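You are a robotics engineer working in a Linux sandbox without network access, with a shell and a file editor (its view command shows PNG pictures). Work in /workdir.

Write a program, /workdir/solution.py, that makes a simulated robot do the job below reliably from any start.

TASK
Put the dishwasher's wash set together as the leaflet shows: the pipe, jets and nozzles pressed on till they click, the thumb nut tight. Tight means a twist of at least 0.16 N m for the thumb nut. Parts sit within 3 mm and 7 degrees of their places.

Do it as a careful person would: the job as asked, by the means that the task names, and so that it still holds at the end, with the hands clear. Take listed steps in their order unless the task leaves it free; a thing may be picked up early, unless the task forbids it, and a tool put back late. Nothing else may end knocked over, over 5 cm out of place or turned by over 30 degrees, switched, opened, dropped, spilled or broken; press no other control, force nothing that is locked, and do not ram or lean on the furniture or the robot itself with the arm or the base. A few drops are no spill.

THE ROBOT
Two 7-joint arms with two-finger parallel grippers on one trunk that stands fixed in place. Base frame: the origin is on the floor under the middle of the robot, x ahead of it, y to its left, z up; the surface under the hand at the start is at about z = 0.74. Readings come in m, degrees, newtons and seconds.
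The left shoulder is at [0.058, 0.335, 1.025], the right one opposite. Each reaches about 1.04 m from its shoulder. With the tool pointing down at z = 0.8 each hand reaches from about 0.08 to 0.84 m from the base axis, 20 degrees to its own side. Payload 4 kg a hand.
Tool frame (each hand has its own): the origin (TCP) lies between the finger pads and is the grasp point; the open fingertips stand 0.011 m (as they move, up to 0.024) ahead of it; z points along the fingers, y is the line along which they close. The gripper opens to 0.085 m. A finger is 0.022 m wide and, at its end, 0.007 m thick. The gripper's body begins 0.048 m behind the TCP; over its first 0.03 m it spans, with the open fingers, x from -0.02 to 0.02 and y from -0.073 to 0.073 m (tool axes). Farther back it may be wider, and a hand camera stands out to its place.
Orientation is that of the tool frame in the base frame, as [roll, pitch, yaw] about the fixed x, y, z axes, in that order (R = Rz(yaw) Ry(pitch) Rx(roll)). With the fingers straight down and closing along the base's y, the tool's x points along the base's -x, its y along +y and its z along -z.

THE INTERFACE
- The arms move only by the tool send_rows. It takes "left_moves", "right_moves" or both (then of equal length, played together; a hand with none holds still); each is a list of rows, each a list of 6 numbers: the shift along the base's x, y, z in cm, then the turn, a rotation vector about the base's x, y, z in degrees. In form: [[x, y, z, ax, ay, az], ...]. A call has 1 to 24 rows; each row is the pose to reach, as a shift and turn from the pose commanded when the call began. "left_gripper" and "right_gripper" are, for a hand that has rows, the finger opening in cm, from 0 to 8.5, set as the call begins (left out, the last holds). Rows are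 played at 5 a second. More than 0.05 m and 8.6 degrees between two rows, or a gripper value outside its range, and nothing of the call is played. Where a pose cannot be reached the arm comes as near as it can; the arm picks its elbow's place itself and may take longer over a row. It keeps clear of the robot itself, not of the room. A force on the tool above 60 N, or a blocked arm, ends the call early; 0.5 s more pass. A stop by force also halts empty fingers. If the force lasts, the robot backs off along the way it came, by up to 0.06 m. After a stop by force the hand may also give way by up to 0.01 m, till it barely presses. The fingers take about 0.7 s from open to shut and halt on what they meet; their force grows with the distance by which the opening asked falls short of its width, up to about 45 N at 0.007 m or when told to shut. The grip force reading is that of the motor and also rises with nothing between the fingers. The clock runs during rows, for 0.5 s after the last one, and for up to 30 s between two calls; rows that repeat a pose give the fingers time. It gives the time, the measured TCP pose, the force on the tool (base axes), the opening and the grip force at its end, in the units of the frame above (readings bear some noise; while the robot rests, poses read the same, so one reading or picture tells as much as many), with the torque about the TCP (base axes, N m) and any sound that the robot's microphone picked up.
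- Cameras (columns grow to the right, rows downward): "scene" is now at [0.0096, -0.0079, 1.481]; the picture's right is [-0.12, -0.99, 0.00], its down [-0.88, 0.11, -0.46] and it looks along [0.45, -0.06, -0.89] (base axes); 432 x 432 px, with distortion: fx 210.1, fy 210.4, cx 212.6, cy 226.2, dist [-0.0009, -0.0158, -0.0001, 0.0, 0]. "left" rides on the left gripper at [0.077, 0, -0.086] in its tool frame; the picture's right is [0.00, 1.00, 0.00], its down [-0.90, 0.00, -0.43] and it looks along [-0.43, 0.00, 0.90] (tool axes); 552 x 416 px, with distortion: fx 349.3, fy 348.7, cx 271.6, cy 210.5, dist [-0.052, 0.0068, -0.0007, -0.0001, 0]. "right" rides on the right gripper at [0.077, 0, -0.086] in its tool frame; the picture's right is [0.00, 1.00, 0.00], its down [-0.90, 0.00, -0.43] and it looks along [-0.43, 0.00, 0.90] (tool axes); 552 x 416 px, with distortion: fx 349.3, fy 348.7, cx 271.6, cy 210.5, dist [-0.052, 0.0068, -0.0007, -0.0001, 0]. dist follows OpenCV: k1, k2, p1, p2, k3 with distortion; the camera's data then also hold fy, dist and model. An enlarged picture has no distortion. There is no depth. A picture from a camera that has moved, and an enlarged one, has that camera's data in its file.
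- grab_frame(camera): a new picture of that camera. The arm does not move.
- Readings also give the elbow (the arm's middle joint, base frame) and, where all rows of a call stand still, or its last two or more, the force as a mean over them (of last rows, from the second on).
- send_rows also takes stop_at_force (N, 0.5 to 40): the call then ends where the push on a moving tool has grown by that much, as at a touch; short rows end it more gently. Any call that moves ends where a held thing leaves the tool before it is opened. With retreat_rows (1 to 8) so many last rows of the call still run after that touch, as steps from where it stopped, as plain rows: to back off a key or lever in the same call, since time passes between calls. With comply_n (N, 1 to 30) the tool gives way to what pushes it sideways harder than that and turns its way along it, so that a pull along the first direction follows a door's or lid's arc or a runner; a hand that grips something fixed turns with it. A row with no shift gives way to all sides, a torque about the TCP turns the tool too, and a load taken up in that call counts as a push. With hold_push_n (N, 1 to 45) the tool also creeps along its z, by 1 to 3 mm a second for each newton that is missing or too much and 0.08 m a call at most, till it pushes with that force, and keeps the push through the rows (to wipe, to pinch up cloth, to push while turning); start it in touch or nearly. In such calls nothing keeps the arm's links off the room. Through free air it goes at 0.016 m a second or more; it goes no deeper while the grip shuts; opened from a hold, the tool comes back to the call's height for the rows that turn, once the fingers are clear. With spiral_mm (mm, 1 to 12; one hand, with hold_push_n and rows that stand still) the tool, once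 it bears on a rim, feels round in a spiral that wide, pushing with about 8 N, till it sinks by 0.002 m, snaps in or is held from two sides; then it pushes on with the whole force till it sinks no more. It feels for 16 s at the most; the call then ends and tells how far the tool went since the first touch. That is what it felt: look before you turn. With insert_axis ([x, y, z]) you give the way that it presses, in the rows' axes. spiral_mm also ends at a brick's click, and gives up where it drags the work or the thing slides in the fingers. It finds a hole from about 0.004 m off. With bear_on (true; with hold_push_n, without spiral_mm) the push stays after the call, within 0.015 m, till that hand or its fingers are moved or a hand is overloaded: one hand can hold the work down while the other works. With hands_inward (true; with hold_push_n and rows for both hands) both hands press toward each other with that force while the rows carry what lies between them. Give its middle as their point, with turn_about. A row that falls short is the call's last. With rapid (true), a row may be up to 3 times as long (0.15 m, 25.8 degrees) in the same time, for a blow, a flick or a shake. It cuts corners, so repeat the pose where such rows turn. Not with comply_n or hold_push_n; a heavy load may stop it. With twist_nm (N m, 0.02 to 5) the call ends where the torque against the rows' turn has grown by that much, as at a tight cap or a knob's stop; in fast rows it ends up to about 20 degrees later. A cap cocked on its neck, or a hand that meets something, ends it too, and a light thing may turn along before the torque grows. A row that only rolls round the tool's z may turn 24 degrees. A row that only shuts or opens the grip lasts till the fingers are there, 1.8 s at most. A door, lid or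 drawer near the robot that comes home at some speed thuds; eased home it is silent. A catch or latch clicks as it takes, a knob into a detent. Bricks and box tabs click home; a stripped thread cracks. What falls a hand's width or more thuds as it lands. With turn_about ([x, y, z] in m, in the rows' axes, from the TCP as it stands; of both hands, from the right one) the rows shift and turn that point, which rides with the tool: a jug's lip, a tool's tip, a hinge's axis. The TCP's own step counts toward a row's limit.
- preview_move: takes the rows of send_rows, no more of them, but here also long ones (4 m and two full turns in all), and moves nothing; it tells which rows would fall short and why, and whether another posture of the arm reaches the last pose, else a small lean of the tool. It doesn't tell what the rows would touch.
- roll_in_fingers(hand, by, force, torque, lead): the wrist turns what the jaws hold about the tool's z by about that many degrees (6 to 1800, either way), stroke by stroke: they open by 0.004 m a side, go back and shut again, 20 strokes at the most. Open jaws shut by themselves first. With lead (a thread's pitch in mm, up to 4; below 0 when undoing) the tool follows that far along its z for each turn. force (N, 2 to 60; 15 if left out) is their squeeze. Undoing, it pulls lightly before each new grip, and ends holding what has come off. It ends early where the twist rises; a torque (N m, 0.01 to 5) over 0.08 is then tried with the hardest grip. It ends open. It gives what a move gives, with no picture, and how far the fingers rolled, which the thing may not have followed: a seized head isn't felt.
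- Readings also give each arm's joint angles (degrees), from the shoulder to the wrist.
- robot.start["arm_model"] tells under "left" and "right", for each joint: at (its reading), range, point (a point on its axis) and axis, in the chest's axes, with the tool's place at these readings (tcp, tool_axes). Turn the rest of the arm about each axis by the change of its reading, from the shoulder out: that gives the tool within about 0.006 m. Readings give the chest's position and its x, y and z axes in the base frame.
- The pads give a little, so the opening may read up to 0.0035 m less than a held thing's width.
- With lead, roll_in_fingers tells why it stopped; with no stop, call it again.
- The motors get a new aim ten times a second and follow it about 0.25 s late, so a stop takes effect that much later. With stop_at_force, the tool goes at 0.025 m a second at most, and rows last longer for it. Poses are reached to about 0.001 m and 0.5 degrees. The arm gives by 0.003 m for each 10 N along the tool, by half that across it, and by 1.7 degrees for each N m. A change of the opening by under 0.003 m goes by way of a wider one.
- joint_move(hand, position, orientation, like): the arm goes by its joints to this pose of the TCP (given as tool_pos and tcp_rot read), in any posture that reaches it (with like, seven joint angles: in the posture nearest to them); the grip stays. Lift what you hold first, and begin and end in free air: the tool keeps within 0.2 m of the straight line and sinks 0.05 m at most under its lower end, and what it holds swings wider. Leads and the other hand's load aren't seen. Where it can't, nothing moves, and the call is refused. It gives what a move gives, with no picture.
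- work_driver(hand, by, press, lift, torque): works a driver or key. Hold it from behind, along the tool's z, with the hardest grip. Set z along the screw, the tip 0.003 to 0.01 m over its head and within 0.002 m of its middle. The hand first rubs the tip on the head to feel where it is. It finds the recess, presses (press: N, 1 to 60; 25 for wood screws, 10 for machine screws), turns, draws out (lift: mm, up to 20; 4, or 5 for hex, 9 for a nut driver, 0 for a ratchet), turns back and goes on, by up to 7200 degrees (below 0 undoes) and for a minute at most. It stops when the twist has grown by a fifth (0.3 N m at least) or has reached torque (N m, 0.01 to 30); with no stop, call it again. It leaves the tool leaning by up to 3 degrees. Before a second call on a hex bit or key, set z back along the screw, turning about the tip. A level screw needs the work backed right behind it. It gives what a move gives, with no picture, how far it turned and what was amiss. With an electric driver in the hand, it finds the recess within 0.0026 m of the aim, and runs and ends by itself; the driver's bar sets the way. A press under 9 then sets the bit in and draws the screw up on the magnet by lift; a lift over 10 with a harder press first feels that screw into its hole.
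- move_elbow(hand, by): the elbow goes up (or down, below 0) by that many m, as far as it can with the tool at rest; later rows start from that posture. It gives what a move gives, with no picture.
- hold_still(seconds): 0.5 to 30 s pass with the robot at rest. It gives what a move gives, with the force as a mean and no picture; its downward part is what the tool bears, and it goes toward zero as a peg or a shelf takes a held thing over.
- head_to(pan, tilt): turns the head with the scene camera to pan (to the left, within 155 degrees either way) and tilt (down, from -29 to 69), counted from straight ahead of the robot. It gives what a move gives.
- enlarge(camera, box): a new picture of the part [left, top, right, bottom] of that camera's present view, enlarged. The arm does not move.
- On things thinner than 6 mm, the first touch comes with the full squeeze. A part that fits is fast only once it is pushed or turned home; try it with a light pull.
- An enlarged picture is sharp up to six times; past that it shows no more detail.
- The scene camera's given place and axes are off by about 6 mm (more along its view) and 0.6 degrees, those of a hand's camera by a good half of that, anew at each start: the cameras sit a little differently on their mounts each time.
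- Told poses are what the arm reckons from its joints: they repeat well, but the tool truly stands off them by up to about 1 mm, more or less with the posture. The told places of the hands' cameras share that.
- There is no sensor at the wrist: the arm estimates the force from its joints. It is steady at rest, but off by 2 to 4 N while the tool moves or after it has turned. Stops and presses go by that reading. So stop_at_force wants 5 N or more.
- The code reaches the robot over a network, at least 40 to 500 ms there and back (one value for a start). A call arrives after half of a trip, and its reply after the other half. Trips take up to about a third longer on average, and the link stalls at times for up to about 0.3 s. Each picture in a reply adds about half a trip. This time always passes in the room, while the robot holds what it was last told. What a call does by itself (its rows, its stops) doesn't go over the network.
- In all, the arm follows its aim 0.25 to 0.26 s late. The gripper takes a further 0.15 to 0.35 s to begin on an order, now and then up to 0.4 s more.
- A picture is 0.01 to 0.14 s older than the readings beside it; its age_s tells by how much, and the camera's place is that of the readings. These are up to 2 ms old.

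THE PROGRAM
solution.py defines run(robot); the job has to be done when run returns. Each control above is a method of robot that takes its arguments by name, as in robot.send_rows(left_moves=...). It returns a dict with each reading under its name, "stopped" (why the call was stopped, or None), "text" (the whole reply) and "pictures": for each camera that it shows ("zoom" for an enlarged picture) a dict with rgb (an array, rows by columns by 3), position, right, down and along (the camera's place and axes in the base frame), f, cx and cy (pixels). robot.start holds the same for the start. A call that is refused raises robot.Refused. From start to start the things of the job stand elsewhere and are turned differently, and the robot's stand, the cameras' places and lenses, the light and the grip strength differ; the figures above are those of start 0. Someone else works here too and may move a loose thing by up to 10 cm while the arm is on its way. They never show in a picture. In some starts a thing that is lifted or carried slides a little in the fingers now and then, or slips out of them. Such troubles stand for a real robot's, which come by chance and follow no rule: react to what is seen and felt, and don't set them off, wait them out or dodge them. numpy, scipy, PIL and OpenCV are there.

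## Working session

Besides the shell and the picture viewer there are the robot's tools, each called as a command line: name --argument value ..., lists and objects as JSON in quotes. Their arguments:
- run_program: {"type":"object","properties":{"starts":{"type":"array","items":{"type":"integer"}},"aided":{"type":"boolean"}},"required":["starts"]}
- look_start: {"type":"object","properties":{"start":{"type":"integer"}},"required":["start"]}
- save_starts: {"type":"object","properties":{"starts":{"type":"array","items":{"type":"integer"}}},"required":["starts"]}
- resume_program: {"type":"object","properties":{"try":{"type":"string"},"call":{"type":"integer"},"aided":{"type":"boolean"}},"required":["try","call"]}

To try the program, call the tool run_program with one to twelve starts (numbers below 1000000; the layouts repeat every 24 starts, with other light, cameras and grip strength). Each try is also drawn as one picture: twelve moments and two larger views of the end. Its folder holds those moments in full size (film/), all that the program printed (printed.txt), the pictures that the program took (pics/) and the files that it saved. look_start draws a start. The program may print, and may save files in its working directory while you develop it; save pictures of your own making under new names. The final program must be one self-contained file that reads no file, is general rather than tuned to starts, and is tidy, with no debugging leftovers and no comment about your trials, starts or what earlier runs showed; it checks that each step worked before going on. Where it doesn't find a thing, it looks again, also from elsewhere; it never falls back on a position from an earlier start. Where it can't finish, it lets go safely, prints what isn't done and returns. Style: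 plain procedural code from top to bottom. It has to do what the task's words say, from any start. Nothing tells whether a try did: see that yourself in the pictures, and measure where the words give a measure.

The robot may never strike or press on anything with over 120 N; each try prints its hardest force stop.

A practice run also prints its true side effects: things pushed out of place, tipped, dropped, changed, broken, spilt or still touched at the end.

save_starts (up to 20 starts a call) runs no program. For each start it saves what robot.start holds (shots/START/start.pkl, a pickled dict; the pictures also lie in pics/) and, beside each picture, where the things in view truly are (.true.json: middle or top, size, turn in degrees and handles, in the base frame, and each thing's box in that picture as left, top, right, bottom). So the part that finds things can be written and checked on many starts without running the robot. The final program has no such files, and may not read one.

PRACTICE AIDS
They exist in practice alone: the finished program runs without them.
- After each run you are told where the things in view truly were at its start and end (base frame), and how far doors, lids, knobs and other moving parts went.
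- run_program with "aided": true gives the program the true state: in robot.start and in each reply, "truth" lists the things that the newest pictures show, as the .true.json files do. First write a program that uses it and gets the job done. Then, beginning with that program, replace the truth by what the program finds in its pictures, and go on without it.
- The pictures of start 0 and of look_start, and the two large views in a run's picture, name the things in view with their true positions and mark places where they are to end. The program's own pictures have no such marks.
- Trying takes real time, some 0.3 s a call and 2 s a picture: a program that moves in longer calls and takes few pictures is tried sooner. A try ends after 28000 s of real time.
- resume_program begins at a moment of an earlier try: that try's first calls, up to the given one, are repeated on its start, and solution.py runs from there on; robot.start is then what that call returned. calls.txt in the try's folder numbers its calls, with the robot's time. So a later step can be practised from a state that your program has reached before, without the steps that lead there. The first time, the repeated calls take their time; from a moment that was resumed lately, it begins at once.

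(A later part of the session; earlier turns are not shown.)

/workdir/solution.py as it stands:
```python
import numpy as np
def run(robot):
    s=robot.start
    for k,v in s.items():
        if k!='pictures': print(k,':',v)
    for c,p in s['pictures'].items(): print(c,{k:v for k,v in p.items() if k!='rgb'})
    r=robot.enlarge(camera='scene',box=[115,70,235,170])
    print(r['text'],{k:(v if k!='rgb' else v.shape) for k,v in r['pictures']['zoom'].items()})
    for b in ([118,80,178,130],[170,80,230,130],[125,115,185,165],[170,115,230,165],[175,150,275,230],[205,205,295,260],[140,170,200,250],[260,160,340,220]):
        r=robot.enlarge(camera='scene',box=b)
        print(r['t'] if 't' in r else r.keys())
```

View /tmp/a.png

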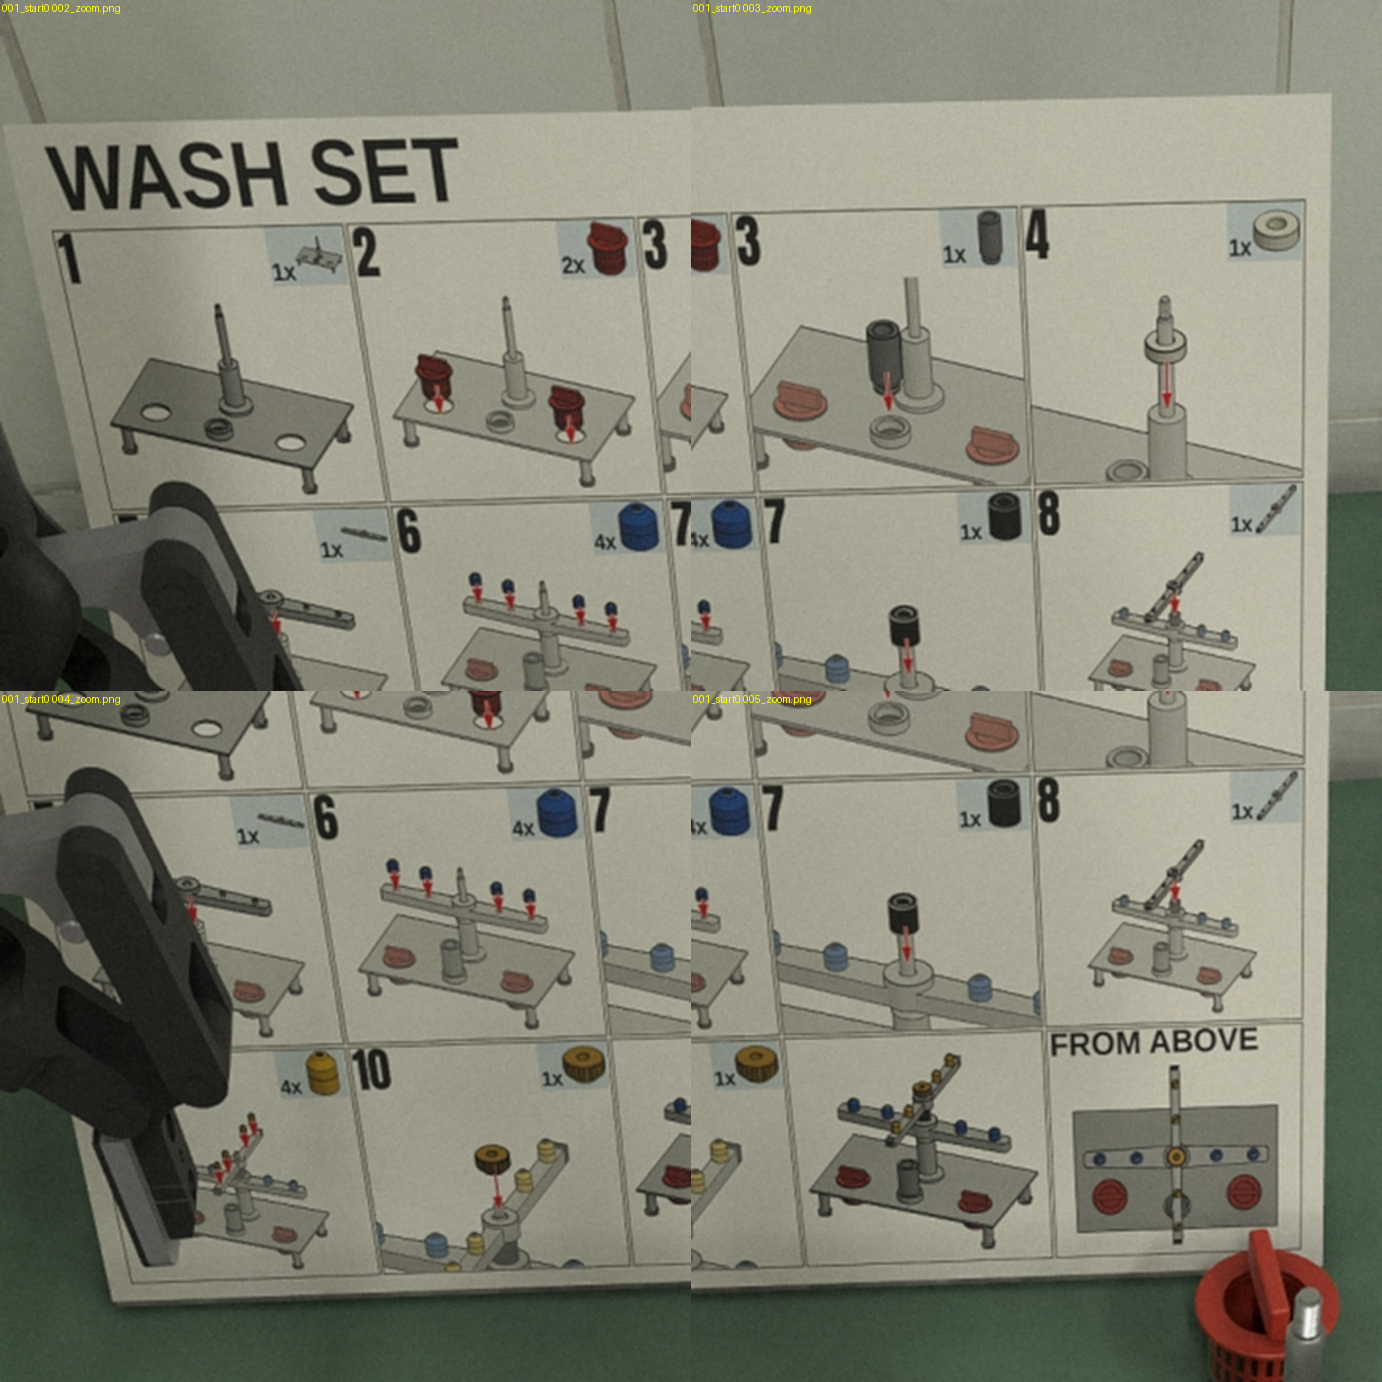

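View /tmp/b.png

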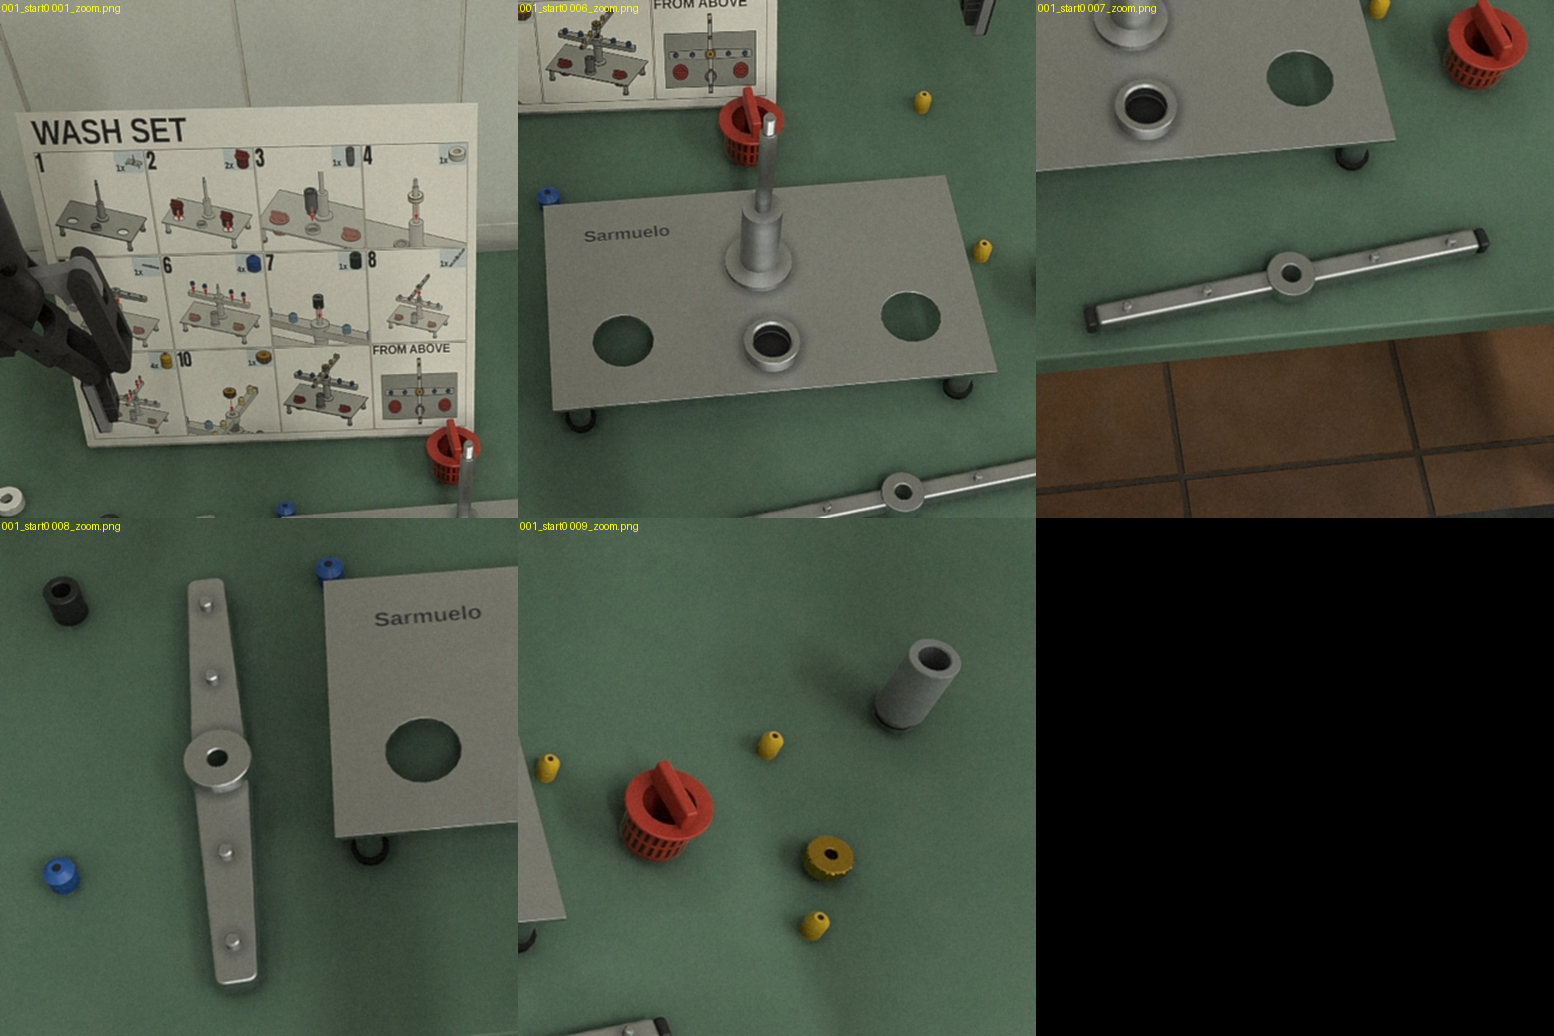

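View /tmp/c.png

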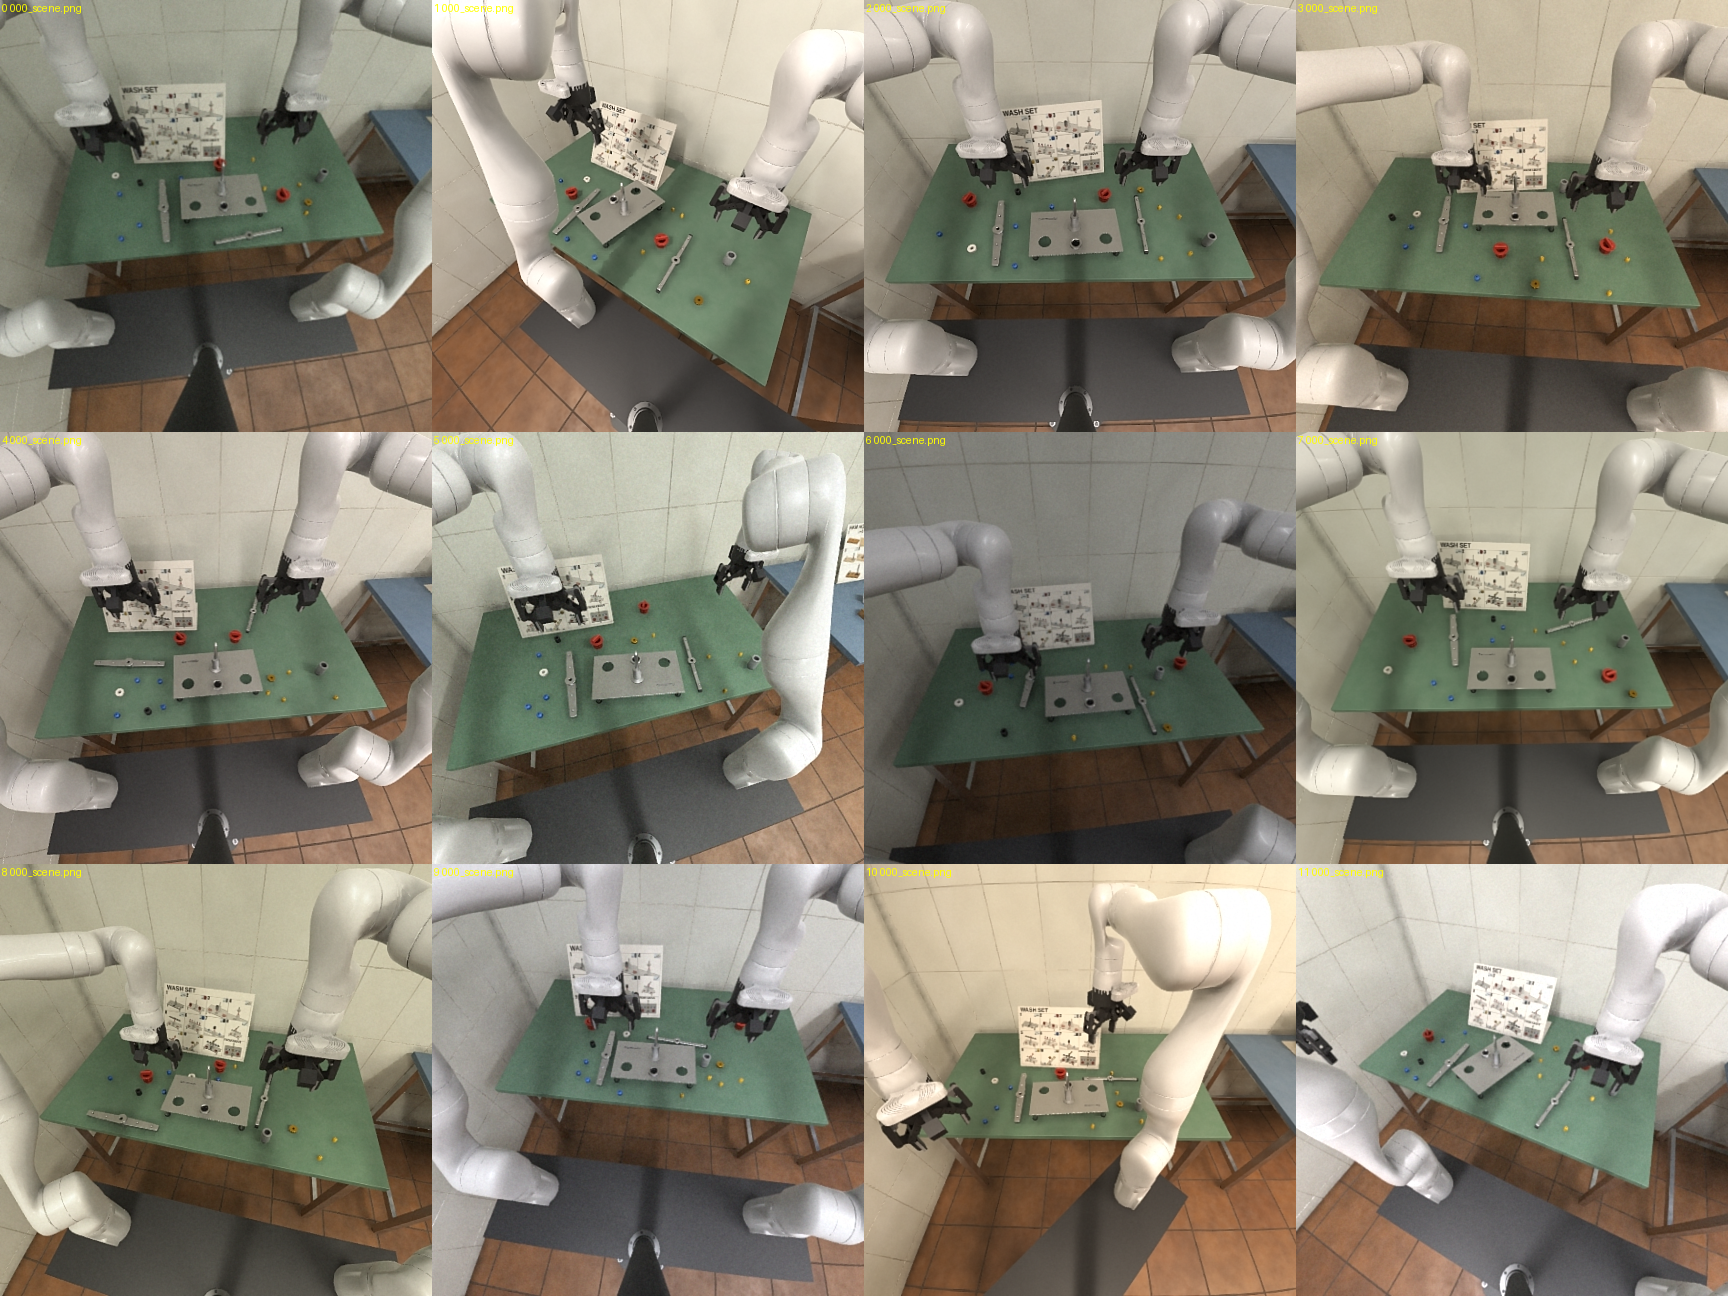

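```bash
cd /workdir; cat > dev/ls_truth.py <<'E'
import json,pickle,sys
for s in map(int,sys.argv[1:]):
    st=pickle.load(open(f'shots/{s}/start.pkl','rb'))
    print('== start',s,st['left_tool_pos'],st['left_tcp_rot'],st['right_tool_pos'],st['right_tcp_rot'],st['head pan, tilt'],st['chest position'],st['left_joint angles'],st['right_joint angles'])
    print({c:(p['rgb'].shape,p['f'],p['position'].tolist()) for c,p in st['pictures'].items()})
    T={}
    for c in ('scene','left','right'):
        for t in json.load(open(f'shots/{s}/pics/000_{c}.true.json'))['things']:
            T[(t['name'],tuple(t.get('centre',[])))]=t
    print('; '.join(f"{t['name']} {t['centre'][:2]} {t['yaw']:.0f}"+(f" tilt{t['tilt']}" if t['tilt'] else '') for t in T.values()))
    print({t['name']:(t['size'],t['foot_top_z']) for t in T.values()})
E
python3 dev/ls_truth.py {0..11}
```

```text
== start 0 [0.4268, 0.1719, 1.0937] [-180.0, 0.0, 180.0] [0.4766, -0.2614, 1.0617] [-180.0, 0.1, 179.9] [-6.9, 62.8] [-0.0001, 0.0, 1.0247] [-19.2, 21.4, -61.8, 82.9, 18.8, 86.7, 138.1] [-35.2, 34.1, -77.5, 83.6, 33.2, 88.3, 139.0]
{'scene': ((432, 432, 3), 210.1, [0.0096, -0.0079, 1.481]), 'right': ((416, 552, 3), 349.3, [0.3996, -0.2623, 1.1472]), 'left': ((416, 552, 3), 349.3, [0.3493, 0.1706, 1.1791])}
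sump plate [0.498, -0.111] -90; filter basket [0.679, -0.126] -176; filter basket [0.487, -0.365] -169; bearing ring [0.679, 0.341] 35; wash arm [0.482, 0.126] 4; spacer [0.624, 0.229] -45; rinse arm [0.327, -0.196] -83; overflow pipe [0.568, -0.559] -72; wash jet [0.576, 0.314] 61; wash jet [0.366, 0.289] -11; wash jet [0.635, 0.053] 53; wash jet [0.417, 0.223] 112; rinse nozzle [0.715, -0.289] 48; rinse nozzle [0.549, -0.462] 30; rinse nozzle [0.406, -0.448] 10; rinse nozzle [0.544, -0.306] 75
{'sump plate': ([0.33, 0.19, 0.209], [0.74, 0.949]), 'filter basket': ([0.056, 0.053, 0.056], [0.74, 0.796]), 'bearing ring': ([0.032, 0.032, 0.01], [0.74, 0.75]), 'wash arm': ([0.3, 0.042, 0.024], [0.74, 0.764]), 'spacer': ([0.024, 0.024, 0.024], [0.74, 0.764]), 'rinse arm': ([0.28, 0.032, 0.021], [0.74, 0.761]), 'overflow pipe': ([0.034, 0.032, 0.062], [0.74, 0.802]), 'wash jet': ([0.019, 0.019, 0.017], [0.74, 0.757]), 'rinse nozzle': ([0.014, 0.014, 0.017], [0.74, 0.757])}
== start 1 [0.4171, 0.5272, 1.122] [-180.0, 0.0, 180.0] [0.3755, 0.0303, 1.0864] [180.0, 0.1, 180.0] [33.4, 53.6] [-0.0001, -0.0001, 1.0247] [0.1, 14.2, 39.6, 78.8, -9.0, 90.2, -141.5] [49.7, 23.0, 1.7, 69.9, -0.6, 87.1, 131.8]
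{'scene': ((432, 432, 3), 215.1, [0.0083, 0.0424, 1.4925]), 'right': ((416, 552, 3), 349.3, [0.2972, 0.0302, 1.1714]), 'left': ((416, 552, 3), 349.3, [0.3385, 0.5273, 1.2073])}
sump plate [0.463, 0.462] 165; filter basket [0.424, 0.727] 148; filter basket [0.427, 0.244] 135; bearing ring [0.549, 0.755] -40; wash arm [0.374, 0.644] 3; rinse arm [0.39, 0.157] -178; overflow pipe [0.493, -0.006] -8; wash jet [0.469, 0.857] 8; rinse nozzle [0.61, 0.291] -52; rinse nozzle [0.602, 0.24] 122; rinse nozzle [0.354, 0.282] 141; rinse nozzle [0.46, -0.096] -15; thumb nut [0.302, 0.021] 62
{'sump plate': ([0.33, 0.19, 0.209], [0.74, 0.949]), 'filter basket': ([0.056, 0.053, 0.056], [0.74, 0.796]), 'bearing ring': ([0.032, 0.032, 0.01], [0.74, 0.75]), 'wash arm': ([0.3, 0.042, 0.024], [0.74, 0.764]), 'rinse arm': ([0.28, 0.032, 0.021], [0.74, 0.761]), 'overflow pipe': ([0.034, 0.032, 0.062], [0.74, 0.802]), 'wash jet': ([0.019, 0.019, 0.017], [0.74, 0.757]), 'rinse nozzle': ([0.014, 0.014, 0.017], [0.74, 0.757]), 'thumb nut': ([0.029, 0.029, 0.016], [0.74, 0.756])}
== start 2 [0.4268, 0.1713, 1.0733] [-180.0, 0.1, 179.9] [0.4259, -0.1727, 1.0782] [-180.0, 0.0, 180.0] [-0.8, 55.6] [-0.0001, -0.0002, 1.0248] [-1.0, 14.8, -31.8, 86.6, 7.9, 80.7, 148.9] [-10.6, 17.2, -45.8, 85.7, 12.3, 82.3, 144.4]
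{'scene': ((432, 432, 3), 226.8, [0.0188, -0.0011, 1.4898]), 'right': ((416, 552, 3), 349.3, [0.3479, -0.1732, 1.1634]), 'left': ((416, 552, 3), 349.3, [0.348, 0.1708, 1.1588])}
sump plate [0.46, -0.003] -87; filter basket [0.63, 0.434] 162; filter basket [0.653, -0.13] 136; bearing ring [0.413, 0.381] -108; wash arm [0.489, 0.293] -175; spacer [0.689, 0.244] 84; rinse arm [0.525, -0.269] -1; overflow pipe [0.425, -0.498] -38; wash jet [0.608, 0.092] 81; wash jet [0.477, 0.522] 134; wash jet [0.511, 0.231] -97; wash jet [0.341, 0.211] 0; rinse nozzle [0.549, -0.432] -37; rinse nozzle [0.363, -0.316] 65; rinse nozzle [0.599, -0.361] 159; rinse nozzle [0.384, -0.429] -97
{'sump plate': ([0.33, 0.19, 0.209], [0.74, 0.949]), 'filter basket': ([0.056, 0.053, 0.056], [0.74, 0.796]), 'bearing ring': ([0.032, 0.032, 0.01], [0.74, 0.75]), 'wash arm': ([0.3, 0.042, 0.024], [0.74, 0.764]), 'spacer': ([0.024, 0.024, 0.024], [0.74, 0.764]), 'rinse arm': ([0.28, 0.032, 0.021], [0.74, 0.761]), 'overflow pipe': ([0.034, 0.032, 0.062], [0.74, 0.802]), 'wash jet': ([0.019, 0.019, 0.017], [0.74, 0.757]), 'rinse nozzle': ([0.014, 0.014, 0.017], [0.74, 0.757])}
== start 3 [0.5184, 0.1633, 1.0344] [180.0, 0.0, 179.9] [0.4284, -0.1671, 1.083] [-180.0, 0.0, 179.9] [3.5, 50.6] [0.0001, 0.0001, 1.0249] [-4.3, 30.9, -41.9, 75.0, 20.3, 81.6, 143.7] [-9.1, 17.5, -45.0, 84.2, 12.4, 83.3, 143.9]
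{'scene': ((432, 432, 3), 234.1, [0.024, 0.0048, 1.4966]), 'right': ((416, 552, 3), 349.3, [0.3508, -0.1665, 1.1683]), 'left': ((416, 552, 3), 349.3, [0.4405, 0.1644, 1.12])}
sump plate [0.698, 0.031] -88; filter basket [0.499, 0.074] -87; filter basket [0.54, -0.317] -159; bearing ring [0.676, 0.452] -150; wash arm [0.635, 0.322] 6; spacer [0.646, 0.548] 171; rinse arm [0.549, -0.186] 4; overflow pipe [0.858, -0.182] -130; wash jet [0.507, 0.443] -166; wash jet [0.393, 0.148] -124; wash jet [0.603, 0.452] 110; wash jet [0.623, 0.231] 148; rinse nozzle [0.484, -0.079] -17; rinse nozzle [0.364, -0.297] 152; rinse nozzle [0.627, -0.356] 139; rinse nozzle [0.499, -0.389] 52
{'sump plate': ([0.33, 0.19, 0.209], [0.74, 0.949]), 'filter basket': ([0.056, 0.053, 0.056], [0.74, 0.796]), 'bearing ring': ([0.032, 0.032, 0.01], [0.74, 0.75]), 'wash arm': ([0.3, 0.042, 0.024], [0.74, 0.764]), 'spacer': ([0.024, 0.024, 0.024], [0.74, 0.764]), 'rinse arm': ([0.28, 0.032, 0.021], [0.74, 0.761]), 'overflow pipe': ([0.034, 0.032, 0.062], [0.74, 0.802]), 'wash jet': ([0.019, 0.019, 0.017], [0.74, 0.757]), 'rinse nozzle': ([0.014, 0.014, 0.017], [0.74, 0.757])}
== start 4 [0.4303, 0.1601, 1.1107] [180.0, 0.0, 179.9] [0.4027, -0.2211, 1.1216] [180.0, 0.1, -180.0] [-5.6, 56.4] [0.0001, 0.0001, 1.0249] [5.5, 14.6, -25.6, 79.1, 6.2, 87.7, 149.5] [-37.9, 19.4, -77.2, 84.5, 19.0, 90.9, 141.9]
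{'scene': ((432, 432, 3), 210.3, [0.019, -0.0073, 1.4865]), 'right': ((416, 552, 3), 349.3, [0.3265, -0.2218, 1.2073]), 'left': ((416, 552, 3), 349.3, [0.3541, 0.1592, 1.1965])}
sump plate [0.42, -0.054] -90; filter basket [0.618, 0.087] 39; filter basket [0.608, -0.159] -106; bearing ring [0.388, 0.327] -59; wash arm [0.517, 0.305] -96; spacer [0.299, 0.209] -80; rinse arm [0.774, -0.276] 158; overflow pipe [0.406, -0.476] 27; wash jet [0.313, 0.155] 8; wash jet [0.296, 0.322] -15; wash jet [0.435, 0.264] -55; wash jet [0.422, 0.172] 117; rinse nozzle [0.415, -0.355] 84; rinse nozzle [0.291, -0.501] 54; rinse nozzle [0.334, -0.248] -31; rinse nozzle [0.3, -0.3] 39
{'sump plate': ([0.33, 0.19, 0.209], [0.74, 0.949]), 'filter basket': ([0.056, 0.053, 0.056], [0.74, 0.796]), 'bearing ring': ([0.032, 0.032, 0.01], [0.74, 0.75]), 'wash arm': ([0.3, 0.042, 0.024], [0.74, 0.764]), 'spacer': ([0.024, 0.024, 0.024], [0.74, 0.764]), 'rinse arm': ([0.28, 0.032, 0.021], [0.74, 0.761]), 'overflow pipe': ([0.034, 0.032, 0.062], [0.74, 0.802]), 'wash jet': ([0.019, 0.019, 0.017], [0.74, 0.757]), 'rinse nozzle': ([0.014, 0.014, 0.017], [0.74, 0.757])}
== start 5 [0.452, 0.0813, 1.1036] [-179.9, 0.0, 179.9] [0.5366, -0.4585, 1.0423] [-180.0, 0.0, 180.0] [-14.9, 53.7] [-0.0001, 0.0, 1.0248] [20.4, 22.1, -19.0, 69.6, 7.0, 89.4, 142.0] [14.7, 31.5, 52.5, 74.9, -24.6, 85.1, -144.3]
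{'scene': ((432, 432, 3), 217.4, [0.0183, -0.0197, 1.4923]), 'right': ((416, 552, 3), 349.3, [0.4609, -0.4589, 1.1277]), 'left': ((416, 552, 3), 349.3, [0.3761, 0.0808, 1.1891])}
sump plate [0.455, -0.106] 80; filter basket [0.668, 0.022] 132; filter basket [0.834, -0.232] 153; bearing ring [0.583, 0.252] -94; wash arm [0.509, 0.147] 0; spacer [0.743, 0.191] 39; rinse arm [0.477, -0.343] -8; overflow pipe [0.393, -0.572] 56; wash jet [0.679, 0.273] -45; wash jet [0.465, 0.243] -25; wash jet [0.399, 0.264] 147; wash jet [0.444, 0.307] -139; rinse nozzle [0.484, -0.425] 84; rinse nozzle [0.46, -0.56] -122; rinse nozzle [0.659, -0.232] -155; thumb nut [0.647, -0.139] -168
{'sump plate': ([0.33, 0.19, 0.209], [0.74, 0.949]), 'filter basket': ([0.056, 0.053, 0.056], [0.74, 0.796]), 'bearing ring': ([0.032, 0.032, 0.01], [0.74, 0.75]), 'wash arm': ([0.3, 0.042, 0.024], [0.74, 0.764]), 'spacer': ([0.024, 0.024, 0.024], [0.74, 0.764]), 'rinse arm': ([0.28, 0.032, 0.021], [0.74, 0.761]), 'overflow pipe': ([0.034, 0.032, 0.062], [0.74, 0.802]), 'wash jet': ([0.019, 0.019, 0.017], [0.74, 0.757]), 'rinse nozzle': ([0.014, 0.014, 0.017], [0.74, 0.757]), 'thumb nut': ([0.029, 0.029, 0.016], [0.74, 0.756])}
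== start 6 [0.4465, 0.113, 1.0652] [-180.0, 0.1, 180.0] [0.4598, -0.2907, 1.0889] [179.9, 0.1, 179.8] [-6.1, 43.8] [0.0002, 0.0001, 1.0248] [12.8, 20.1, -23.9, 80.1, 8.2, 81.3, 143.3] [-42.3, 30.6, -79.9, 83.0, 30.1, 90.8, 144.3]
{'scene': ((432, 432, 3), 229.7, [0.03, -0.0092, 1.5065]), 'right': ((416, 552, 3), 349.3, [0.3838, -0.2898, 1.1742]), 'left': ((416, 552, 3), 349.3, [0.3709, 0.1136, 1.1506])}
sump plate [0.588, -0.107] -90; filter basket [0.667, 0.3] 56; filter basket [0.727, -0.551] -113; bearing ring [0.619, 0.402] 50; wash arm [0.716, 0.124] -10; spacer [0.466, 0.205] -172; rinse arm [0.548, -0.32] -178; overflow pipe [0.669, -0.429] 40; wash jet [0.83, 0.291] -172; wash jet [0.824, 0.218] -137; wash jet [0.74, 0.211] -127; rinse nozzle [0.757, -0.215] -146; rinse nozzle [0.424, -0.037] -109; rinse nozzle [0.587, -0.377] -116; rinse nozzle [0.744, -0.328] 46; thumb nut [0.427, -0.377] -114
{'sump plate': ([0.33, 0.19, 0.209], [0.74, 0.949]), 'filter basket': ([0.056, 0.053, 0.056], [0.74, 0.796]), 'bearing ring': ([0.032, 0.032, 0.01], [0.74, 0.75]), 'wash arm': ([0.3, 0.042, 0.024], [0.74, 0.764]), 'spacer': ([0.024, 0.024, 0.024], [0.74, 0.764]), 'rinse arm': ([0.28, 0.032, 0.021], [0.74, 0.761]), 'overflow pipe': ([0.034, 0.032, 0.062], [0.74, 0.802]), 'wash jet': ([0.019, 0.019, 0.017], [0.74, 0.757]), 'rinse nozzle': ([0.014, 0.014, 0.017], [0.74, 0.757]), 'thumb nut': ([0.029, 0.029, 0.016], [0.74, 0.756])}
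== start 7 [0.4251, 0.1762, 1.1145] [-180.0, 0.0, 180.0] [0.4162, -0.1952, 1.0917] [179.9, 0.0, -180.0] [-0.8, 56.4] [0.0001, 0.0001, 1.0248] [0.7, 13.3, -28.9, 80.4, 6.4, 87.9, 150.9] [-24.9, 18.3, -62.2, 86.3, 16.2, 85.1, 142.5]
{'scene': ((432, 432, 3), 210.2, [0.0181, -0.0011, 1.4884]), 'right': ((416, 552, 3), 349.3, [0.3387, -0.1949, 1.1773]), 'left': ((416, 552, 3), 349.3, [0.3475, 0.1776, 1.1999])}
sump plate [0.441, -0.019] -90; filter basket [0.593, 0.422] -96; filter basket [0.409, -0.407] 109; bearing ring [0.458, 0.489] -140; wash arm [0.62, 0.236] 9; spacer [0.739, 0.06] 149; rinse arm [0.702, -0.318] -71; overflow pipe [0.576, -0.515] 83; wash jet [0.396, 0.289] 33; wash jet [0.689, 0.013] 89; wash jet [0.33, 0.212] 144; wash jet [0.609, 0.062] -84; rinse nozzle [0.49, -0.292] -17; rinse nozzle [0.589, -0.259] 155; rinse nozzle [0.553, -0.376] 27; rinse nozzle [0.666, -0.138] -79
{'sump plate': ([0.33, 0.19, 0.209], [0.74, 0.949]), 'filter basket': ([0.056, 0.053, 0.056], [0.74, 0.796]), 'bearing ring': ([0.032, 0.032, 0.01], [0.74, 0.75]), 'wash arm': ([0.3, 0.042, 0.024], [0.74, 0.764]), 'spacer': ([0.024, 0.024, 0.024], [0.74, 0.764]), 'rinse arm': ([0.28, 0.032, 0.021], [0.74, 0.761]), 'overflow pipe': ([0.034, 0.032, 0.062], [0.74, 0.802]), 'wash jet': ([0.019, 0.019, 0.017], [0.74, 0.757]), 'rinse nozzle': ([0.014, 0.014, 0.017], [0.74, 0.757])}
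== start 8 [0.4615, 0.2867, 1.0252] [180.0, 0.0, -180.0] [0.3686, -0.0718, 1.1304] [180.0, 0.0, -179.9] [12.4, 50.5] [0.0, -0.0, 1.0248] [-41.6, 34.2, -78.4, 92.1, 33.8, 81.7, 140.1] [39.6, 12.1, -0.3, 77.2, 0.1, 90.7, 140.3]
{'scene': ((432, 432, 3), 227.7, [0.0225, 0.0172, 1.4968]), 'right': ((416, 552, 3), 349.3, [0.2922, -0.0704, 1.2158]), 'left': ((416, 552, 3), 349.3, [0.3862, 0.2885, 1.1098])}
sump plate [0.54, 0.16] -90; filter basket [0.618, 0.455] 105; filter basket [0.748, 0.152] 75; bearing ring [0.675, 0.267] -67; wash arm [0.393, 0.468] 89; spacer [0.536, 0.462] 141; rinse arm [0.612, -0.061] -8; overflow pipe [0.43, -0.077] 152; wash jet [0.587, 0.625] 128; wash jet [0.68, 0.147] 104; wash jet [0.564, 0.359] -109; wash jet [0.677, 0.377] -1; rinse nozzle [0.779, 0.086] 94; rinse nozzle [0.483, -0.328] -161; rinse nozzle [0.399, -0.269] -67; rinse nozzle [0.822, -0.146] -25
{'sump plate': ([0.33, 0.19, 0.209], [0.74, 0.949]), 'filter basket': ([0.056, 0.053, 0.056], [0.74, 0.796]), 'bearing ring': ([0.032, 0.032, 0.01], [0.74, 0.75]), 'wash arm': ([0.3, 0.042, 0.024], [0.74, 0.764]), 'spacer': ([0.024, 0.024, 0.024], [0.74, 0.764]), 'rinse arm': ([0.28, 0.032, 0.021], [0.74, 0.761]), 'overflow pipe': ([0.034, 0.032, 0.062], [0.74, 0.802]), 'wash jet': ([0.019, 0.019, 0.017], [0.74, 0.757]), 'rinse nozzle': ([0.014, 0.014, 0.017], [0.74, 0.757])}
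== start 9 [0.4386, 0.1388, 1.0844] [180.0, 0.0, -180.0] [0.4285, -0.1648, 1.091] [-180.0, 0.0, -179.9] [6.2, 59.0] [0.0, 0.0, 1.0248] [0.8, 19.1, -37.2, 80.3, 11.5, 84.3, 142.4] [-10.5, 18.3, -48.2, 82.6, 13.6, 85.1, 142.7]
{'scene': ((432, 432, 3), 216.7, [0.0144, 0.0076, 1.4855]), 'right': ((416, 552, 3), 349.3, [0.3509, -0.1645, 1.1767]), 'left': ((416, 552, 3), 349.3, [0.3587, 0.1399, 1.1692])}
sump plate [0.568, 0.029] -89; filter basket [0.776, 0.348] -174; filter basket [0.858, -0.355] 68; bearing ring [0.745, 0.175] 165; wash arm [0.6, 0.24] 0; spacer [0.66, 0.316] 48; rinse arm [0.722, -0.061] -96; overflow pipe [0.605, -0.18] 158; wash jet [0.501, 0.339] 175; wash jet [0.471, 0.292] -10; wash jet [0.563, 0.322] -31; wash jet [0.427, 0.152] 179; rinse nozzle [0.541, -0.202] -21; rinse nozzle [0.443, -0.091] 33; rinse nozzle [0.515, -0.246] -46; rinse nozzle [0.543, -0.329] -70
{'sump plate': ([0.33, 0.19, 0.209], [0.74, 0.949]), 'filter basket': ([0.056, 0.053, 0.056], [0.74, 0.796]), 'bearing ring': ([0.032, 0.032, 0.01], [0.74, 0.75]), 'wash arm': ([0.3, 0.042, 0.024], [0.74, 0.764]), 'spacer': ([0.024, 0.024, 0.024], [0.74, 0.764]), 'rinse arm': ([0.28, 0.032, 0.021], [0.74, 0.761]), 'overflow pipe': ([0.034, 0.032, 0.062], [0.74, 0.802]), 'wash jet': ([0.019, 0.019, 0.017], [0.74, 0.757]), 'rinse nozzle': ([0.014, 0.014, 0.017], [0.74, 0.757])}
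== start 10 [0.3766, -0.0111, 1.1158] [-179.9, 0.1, -179.9] [0.3702, -0.5063, 1.1314] [-180.0, 0.1, 180.0] [-43.6, 47.3] [-0.0001, -0.0, 1.0249] [46.7, 21.0, -0.5, 67.6, 0.2, 91.3, 132.8] [0.0, 5.7, 34.0, 85.6, -3.2, 89.6, -146.1]
{'scene': ((432, 432, 3), 215.3, [0.0043, -0.0575, 1.5012]), 'right': ((416, 552, 3), 349.3, [0.292, -0.5061, 1.2168]), 'left': ((416, 552, 3), 349.3, [0.2979, -0.0101, 1.2011])}
sump plate [0.485, -0.452] 49; filter basket [0.641, -0.539] 38; bearing ring [0.851, -0.28] -53; wash arm [0.669, -0.315] -40; spacer [0.949, -0.266] -40; rinse arm [0.449, -0.7] -136; overflow pipe [0.242, -0.646] 16; wash jet [0.823, -0.101] -90; wash jet [0.686, -0.196] -130; wash jet [0.656, -0.124] 113; wash jet [0.751, -0.309] -88; rinse nozzle [0.368, -0.653] -121; rinse nozzle [0.473, -0.739] -90; rinse nozzle [0.32, -0.433] 139; thumb nut [0.314, -0.605] -30
{'sump plate': ([0.33, 0.19, 0.209], [0.74, 0.949]), 'filter basket': ([0.056, 0.053, 0.056], [0.74, 0.796]), 'bearing ring': ([0.032, 0.032, 0.01], [0.74, 0.75]), 'wash arm': ([0.3, 0.042, 0.024], [0.74, 0.764]), 'spacer': ([0.024, 0.024, 0.024], [0.74, 0.764]), 'rinse arm': ([0.28, 0.032, 0.021], [0.74, 0.761]), 'overflow pipe': ([0.034, 0.032, 0.062], [0.74, 0.802]), 'wash jet': ([0.019, 0.019, 0.017], [0.74, 0.757]), 'rinse nozzle': ([0.014, 0.014, 0.017], [0.74, 0.757]), 'thumb nut': ([0.029, 0.029, 0.016], [0.74, 0.756])}
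== start 11 [0.1632, 0.6579, 1.1126] [179.9, -0.1, -180.0] [0.3761, 0.0016, 1.0971] [180.0, 0.1, -180.0] [25.1, 53.8] [0.0, -0.0001, 1.0248] [-88.3, 4.8, -17.2, 89.6, 1.5, 85.8, -108.9] [46.2, 20.0, 0.0, 72.5, 0.0, 87.5, 133.9]
{'scene': ((432, 432, 3), 218.2, [0.0135, 0.0326, 1.4923]), 'right': ((416, 552, 3), 349.3, [0.3, 0.0029, 1.1823]), 'left': ((416, 552, 3), 349.3, [0.0877, 0.6596, 1.1977])}
sump plate [0.591, 0.398] 159; filter basket [0.634, 0.801] 43; filter basket [0.77, 0.021] 150; bearing ring [0.491, 0.85] -177; wash arm [0.523, 0.6] -4; spacer [0.479, 0.734] 135; rinse arm [0.522, 0.089] -11; overflow pipe [0.665, -0.116] 61; wash jet [0.411, 0.763] 152; wash jet [0.39, 0.693] 50; wash jet [0.646, 0.727] -74; wash jet [0.75, 0.657] -62; rinse nozzle [0.427, 0.013] 72; rinse nozzle [0.629, 0.19] -80; rinse nozzle [0.604, -0.047] 147; thumb nut [0.823, 0.178] 57
{'sump plate': ([0.33, 0.19, 0.209], [0.74, 0.949]), 'filter basket': ([0.056, 0.053, 0.056], [0.74, 0.796]), 'bearing ring': ([0.032, 0.032, 0.01], [0.74, 0.75]), 'wash arm': ([0.3, 0.042, 0.024], [0.74, 0.764]), 'spacer': ([0.024, 0.024, 0.024], [0.74, 0.764]), 'rinse arm': ([0.28, 0.032, 0.021], [0.74, 0.761]), 'overflow pipe': ([0.034, 0.032, 0.062], [0.74, 0.802]), 'wash jet': ([0.019, 0.019, 0.017], [0.74, 0.757]), 'rinse nozzle': ([0.014, 0.014, 0.017], [0.74, 0.757]), 'thumb nut': ([0.029, 0.029, 0.016], [0.74, 0.756])}
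```

```bash
cd /workdir; cat > dev/base0.py <<'E'
import numpy as np, cv2, pickle, time
from scipy.spatial.transform import Rotation as Rot
S={}
def call(name,**kw):
    t0=time.time()
    r=getattr(S['robot'],name)(**kw)
    if 'left_tool_pos' in r: S['r']=r
    r['wall']=time.time()-t0
    return r
def pose(h,r=None):
    r=r or S['r']
    return np.array(r[h+'_tool_pos'],float),Rot.from_euler('xyz',r[h+'_tcp_rot'],degrees=True).as_matrix()
def axes(yaw,tilt=0):
    # camera side points along yaw; tilt>0 swings the fingers toward the camera side
    return (Rot.from_euler('z',yaw,degrees=True)*Rot.from_euler('y',-tilt,degrees=True)*Rot.from_euler('x',180,degrees=True)).as_matrix()
def go(h,p,R=None,grip=None,step=0.04,n=None,**kw):
    p0,R0=pose(h)
    d=np.array(p,float)-p0
    rv=np.zeros(3) if R is None else Rot.from_matrix(R@R0.T).as_rotvec(degrees=True)
    n=n or int(max(1,np.ceil(np.linalg.norm(d)/step),np.ceil(np.linalg.norm(rv)/8)))
    n=min(n,24)
    rows=[[*map(float,d*100*k/n),*map(float,rv*k/n)] for k in range(1,n+1)]
    kw[h+'_moves']=rows
    if grip is not None: kw[h+'_gripper']=grip
    return call('send_rows',**kw)
def rel(h,d,n=1,rv=(0,0,0),grip=None,still=0,**kw):
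    d=np.array(d,float);rv=np.array(rv,float)
    rows=[[*map(float,d*100*k/n),*map(float,rv*k/n)] for k in range(1,n+1)]
    kw[h+'_moves']=rows+[rows[-1]]*still
    if grip is not None: kw[h+'_gripper']=grip
    return call('send_rows',**kw)
def jm(h,p,R,like=None):
    kw={} if like is None else {'like':like}
    return call('joint_move',hand=h,position=[float(x) for x in p],orientation=Rot.from_matrix(R).as_euler('xyz',degrees=True).tolist(),**kw)
LOG=[]
def shot(h,tag,box=None):
    r=call('grab_frame',camera=h) if box is None else call('enlarge',camera=h,box=[int(round(b)) for b in box])
    pic=r['pictures'][h if box is None else 'zoom']
    LOG.append(dict(tag=tag,hand=h,pic=pic,pose=pose(h) if h!='scene' else None,truth=r.get('truth'),gap=S['r'].get(h+'_finger_gap'),q=S['r'].get(h+'_joint angles')))
    return pic
def proj(pic,P):
    d=np.atleast_2d(P)-pic['position']
    x=d@pic['right']/(d@pic['along']);y=d@pic['down']/(d@pic['along'])
    k=pic.get('dist',np.zeros(5));r2=x*x+y*y;s=1+k[0]*r2+k[1]*r2*r2
    return np.c_[pic['cx']+pic['f']*x*s,pic['cy']+pic.get('fy',pic['f'])*y*s]
def zoom(h,tag,P,z=4):
    pic0=S['robot'].start['pictures'][h] if 'cam' not in S else S['cam']
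    p,R=pose(h)
    c=dict(pic0);c['position']=p+R@[0.077,0,-0.086];c['right']=R[:,1];c['down']=R@[-0.902,0,-0.432];c['along']=R@[-0.432,0,0.902]
    u,v=proj(c,P)[0];w=276/z;hh=208/z
    u=np.clip(u,w,552-w);v=np.clip(v,hh,416-hh)
    return shot(h,tag,[u-w,v-hh,u+w,v+hh])
KNOWN=('tool_pos','tcp_rot','wrist_force','torque','finger_gap','finger_force','joint angles','elbow','chest position','chest axes','head pan, tilt')
def show(tag,h,r=None):
    r=r or S['r']
    ex=[l for l in r['text'].split('\n') if not l.split(':')[0].endswith(KNOWN) and not l.startswith('t:')]
    print(tag,'t',r['t'],'w%.1f'%r.get('wall',0),r[h+'_tool_pos'],r[h+'_tcp_rot'],'F',r[h+'_wrist_force'],'T',r[h+'_torque'],'gap',r[h+'_finger_gap'],r[h+'_finger_force'],r['stopped'],ex)
def dump(): pickle.dump(LOG,open('log.pkl','wb'))
def run(robot):
    S['robot']=robot;S['r']=robot.start
    try: main(robot)
    finally:
        dump(); print(' '*1500)
E
cat > dev/e1.py <<'E'
def main(robot):
    h='right'
    r=go('left',[0.3,0.5,1.1]);print(r['text'],r.keys(),r['pictures'].keys() if 'pictures' in r else None,r['wall'])
    r=call('preview_move',right_moves=[[20,0,-20,0,0,0],[45,0,-25,0,0,0]]);print(r['text'],r.keys())
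    C=np.array([0.498,-0.111,0.79])
    for yaw in (150,90,30,-30,-90):
        R=axes(yaw)
        r=jm(h,[0.498,-0.111,1.03],R,like=[-27,25,0,75,0,85,27-yaw] if yaw==150 else None);show('jm',h);print(r[h+'_joint angles'])
        shot(h,'plate%d'%yaw)
    for yaw in (-90,-30,30,90,150):
        R=axes(yaw,-15)
        p=C+[0,0,0.05]-R@np.array([-0.432,0,0.902])*0.36-R@[0.077,0,-0.086]
        try: r=jm(h,p,R);show('jm',h);print(r[h+'_joint angles'])
        except robot.Refused as e: print('ref',e);continue
        shot(h,'side%d'%yaw)
        zoom(h,'top',[0.52,-0.111,0.92],4)
        zoom(h,'mid',[0.50,-0.111,0.82],2.5)
    shot('scene','sc')
E
cat dev/base0.py dev/e1.py > solution.py
```

```text
(no output)
```

run_program --starts '[0]' --aided true

```text
start 0: the program ran to its end; ended at 70 s after 30 calls; force stops 0; side effects: none; picture: runs/003_start0/film.png
truly, at the start (base frame, m): sump plate middle [0.498, -0.111, 0.844], turned -90.0 degrees; filter basket middle [0.679, -0.126, 0.768], turned -176.0 degrees; filter basket middle [0.487, -0.365, 0.768], turned -169.0 degrees; bearing ring middle [0.679, 0.341, 0.745], turned 35.0 degrees; wash arm middle [0.482, 0.126, 0.752], turned 4.0 degrees; spacer middle [0.624, 0.229, 0.752], turned -45.0 degrees; rinse arm middle [0.327, -0.196, 0.75], turned -83.0 degrees; overflow pipe middle [0.568, -0.559, 0.771], turned -72.0 degrees; wash jet middle [0.576, 0.314, 0.748], turned 61.0 degrees; wash jet middle [0.366, 0.289, 0.748], turned -11.0 degrees; wash jet middle [0.635, 0.053, 0.748], turned 53.0 degrees; wash jet middle [0.417, 0.223, 0.748], turned 112.0 degrees; rinse nozzle middle [0.715, -0.289, 0.748], turned 48.0 degrees; rinse nozzle middle [0.549, -0.462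, 0.748], turned 30.0 degrees; rinse nozzle middle [0.406, -0.448, 0.748], turned 10.0 degrees; rinse nozzle middle [0.544, -0.306, 0.748], turned 75.0 degrees
truly, at the end (base frame, m): sump plate middle [0.498, -0.111, 0.844], turned -90.0 degrees; filter basket middle [0.679, -0.126, 0.768], turned -176.0 degrees; filter basket middle [0.487, -0.365, 0.768], turned -169.0 degrees; bearing ring middle [0.679, 0.341, 0.745], turned 35.0 degrees; wash arm middle [0.482, 0.126, 0.752], turned 4.0 degrees; spacer middle [0.624, 0.229, 0.752], turned -45.0 degrees; rinse arm middle [0.327, -0.196, 0.75], turned -83.0 degrees; overflow pipe middle [0.568, -0.559, 0.771], turned -72.0 degrees; wash jet middle [0.576, 0.314, 0.748], turned 61.0 degrees; wash jet middle [0.366, 0.289, 0.748], turned -11.0 degrees; wash jet middle [0.635, 0.053, 0.748], turned 53.0 degrees; wash jet middle [0.417, 0.223, 0.748], turned 112.0 degrees; rinse nozzle middle [0.715, -0.289, 0.748], turned 48.0 degrees; rinse nozzle middle [0.549, -0.462, 0.748], turned 30.0 degrees; rinse nozzle middle [0.406, -0.448, 0.748], turned 10.0 degrees; rinse nozzle middle [0.544, -0.306, 0.748], turned 75.0 degrees
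[-0.11, 0.28, -0.08] gap 0.0851 0.0 None []
[-5.0, 37.2, -59.7, 74.8, -148.4, -85.2, 98.5]
jm t 44.0 w3.6 [0.4982, -0.1113, 1.03] [-179.9, 0.0, -90.0] F [-1.0, -1.6, 4.6] T [0.21, 0.1, 0.08] gap 0.0851 0.0 None []
[-4.4, 36.4, -57.8, 75.0, -149.7, -84.4, 39.3]
jm t 46.6 w2.0 [0.4979, -0.2487, 1.0503] [180.0, 15.0, -90.1] F [1.2, -0.3, 3.5] T [-0.29, 0.47, 0.03] gap 0.0851 0.0 None []
[-40.9, 34.2, -70.9, 83.9, -161.0, -77.3, 62.1]
jm t 50.9 w3.9 [0.6174, -0.1798, 1.0503] [179.8, 14.9, -30.2] F [1.1, -2.2, 7.1] T [-0.23, -0.11, 0.09] gap 0.0851 0.1 None []
[-0.1, 57.4, -57.6, 26.2, -145.1, -115.2, 122.4]
ref it found no way there; nothing moved
jm t 65.7 w13.4 [0.4979, 0.0269, 1.05] [-179.8, 14.8, 90.3] F [1.0, -0.1, -2.4] T [-0.04, 0.41, 0.16] gap 0.0851 0.1 None []
[33.2, 51.4, -43.8, 35.9, -138.2, -112.5, -144.9]
jm t 69.2 w3.1 [0.3788, -0.0422, 1.0503] [179.9, 15.2, 149.9] F [1.5, 0.1, -2.0] T [0.01, 0.44, 0.1] gap 0.0851 0.1 None []
[9.5, 28.0, -66.8, 89.0, -139.6, -85.2, -110.2]
```

```bash
cd /workdir; ls runs/002*/ runs/002*/pics; cat runs/002*/printed.txt
```

```text
ls: cannot access 'runs/002*/': No such file or directory
ls: cannot access 'runs/002*/pics': No such file or directory
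cat: 'runs/002*/printed.txt': No such file or directory
```

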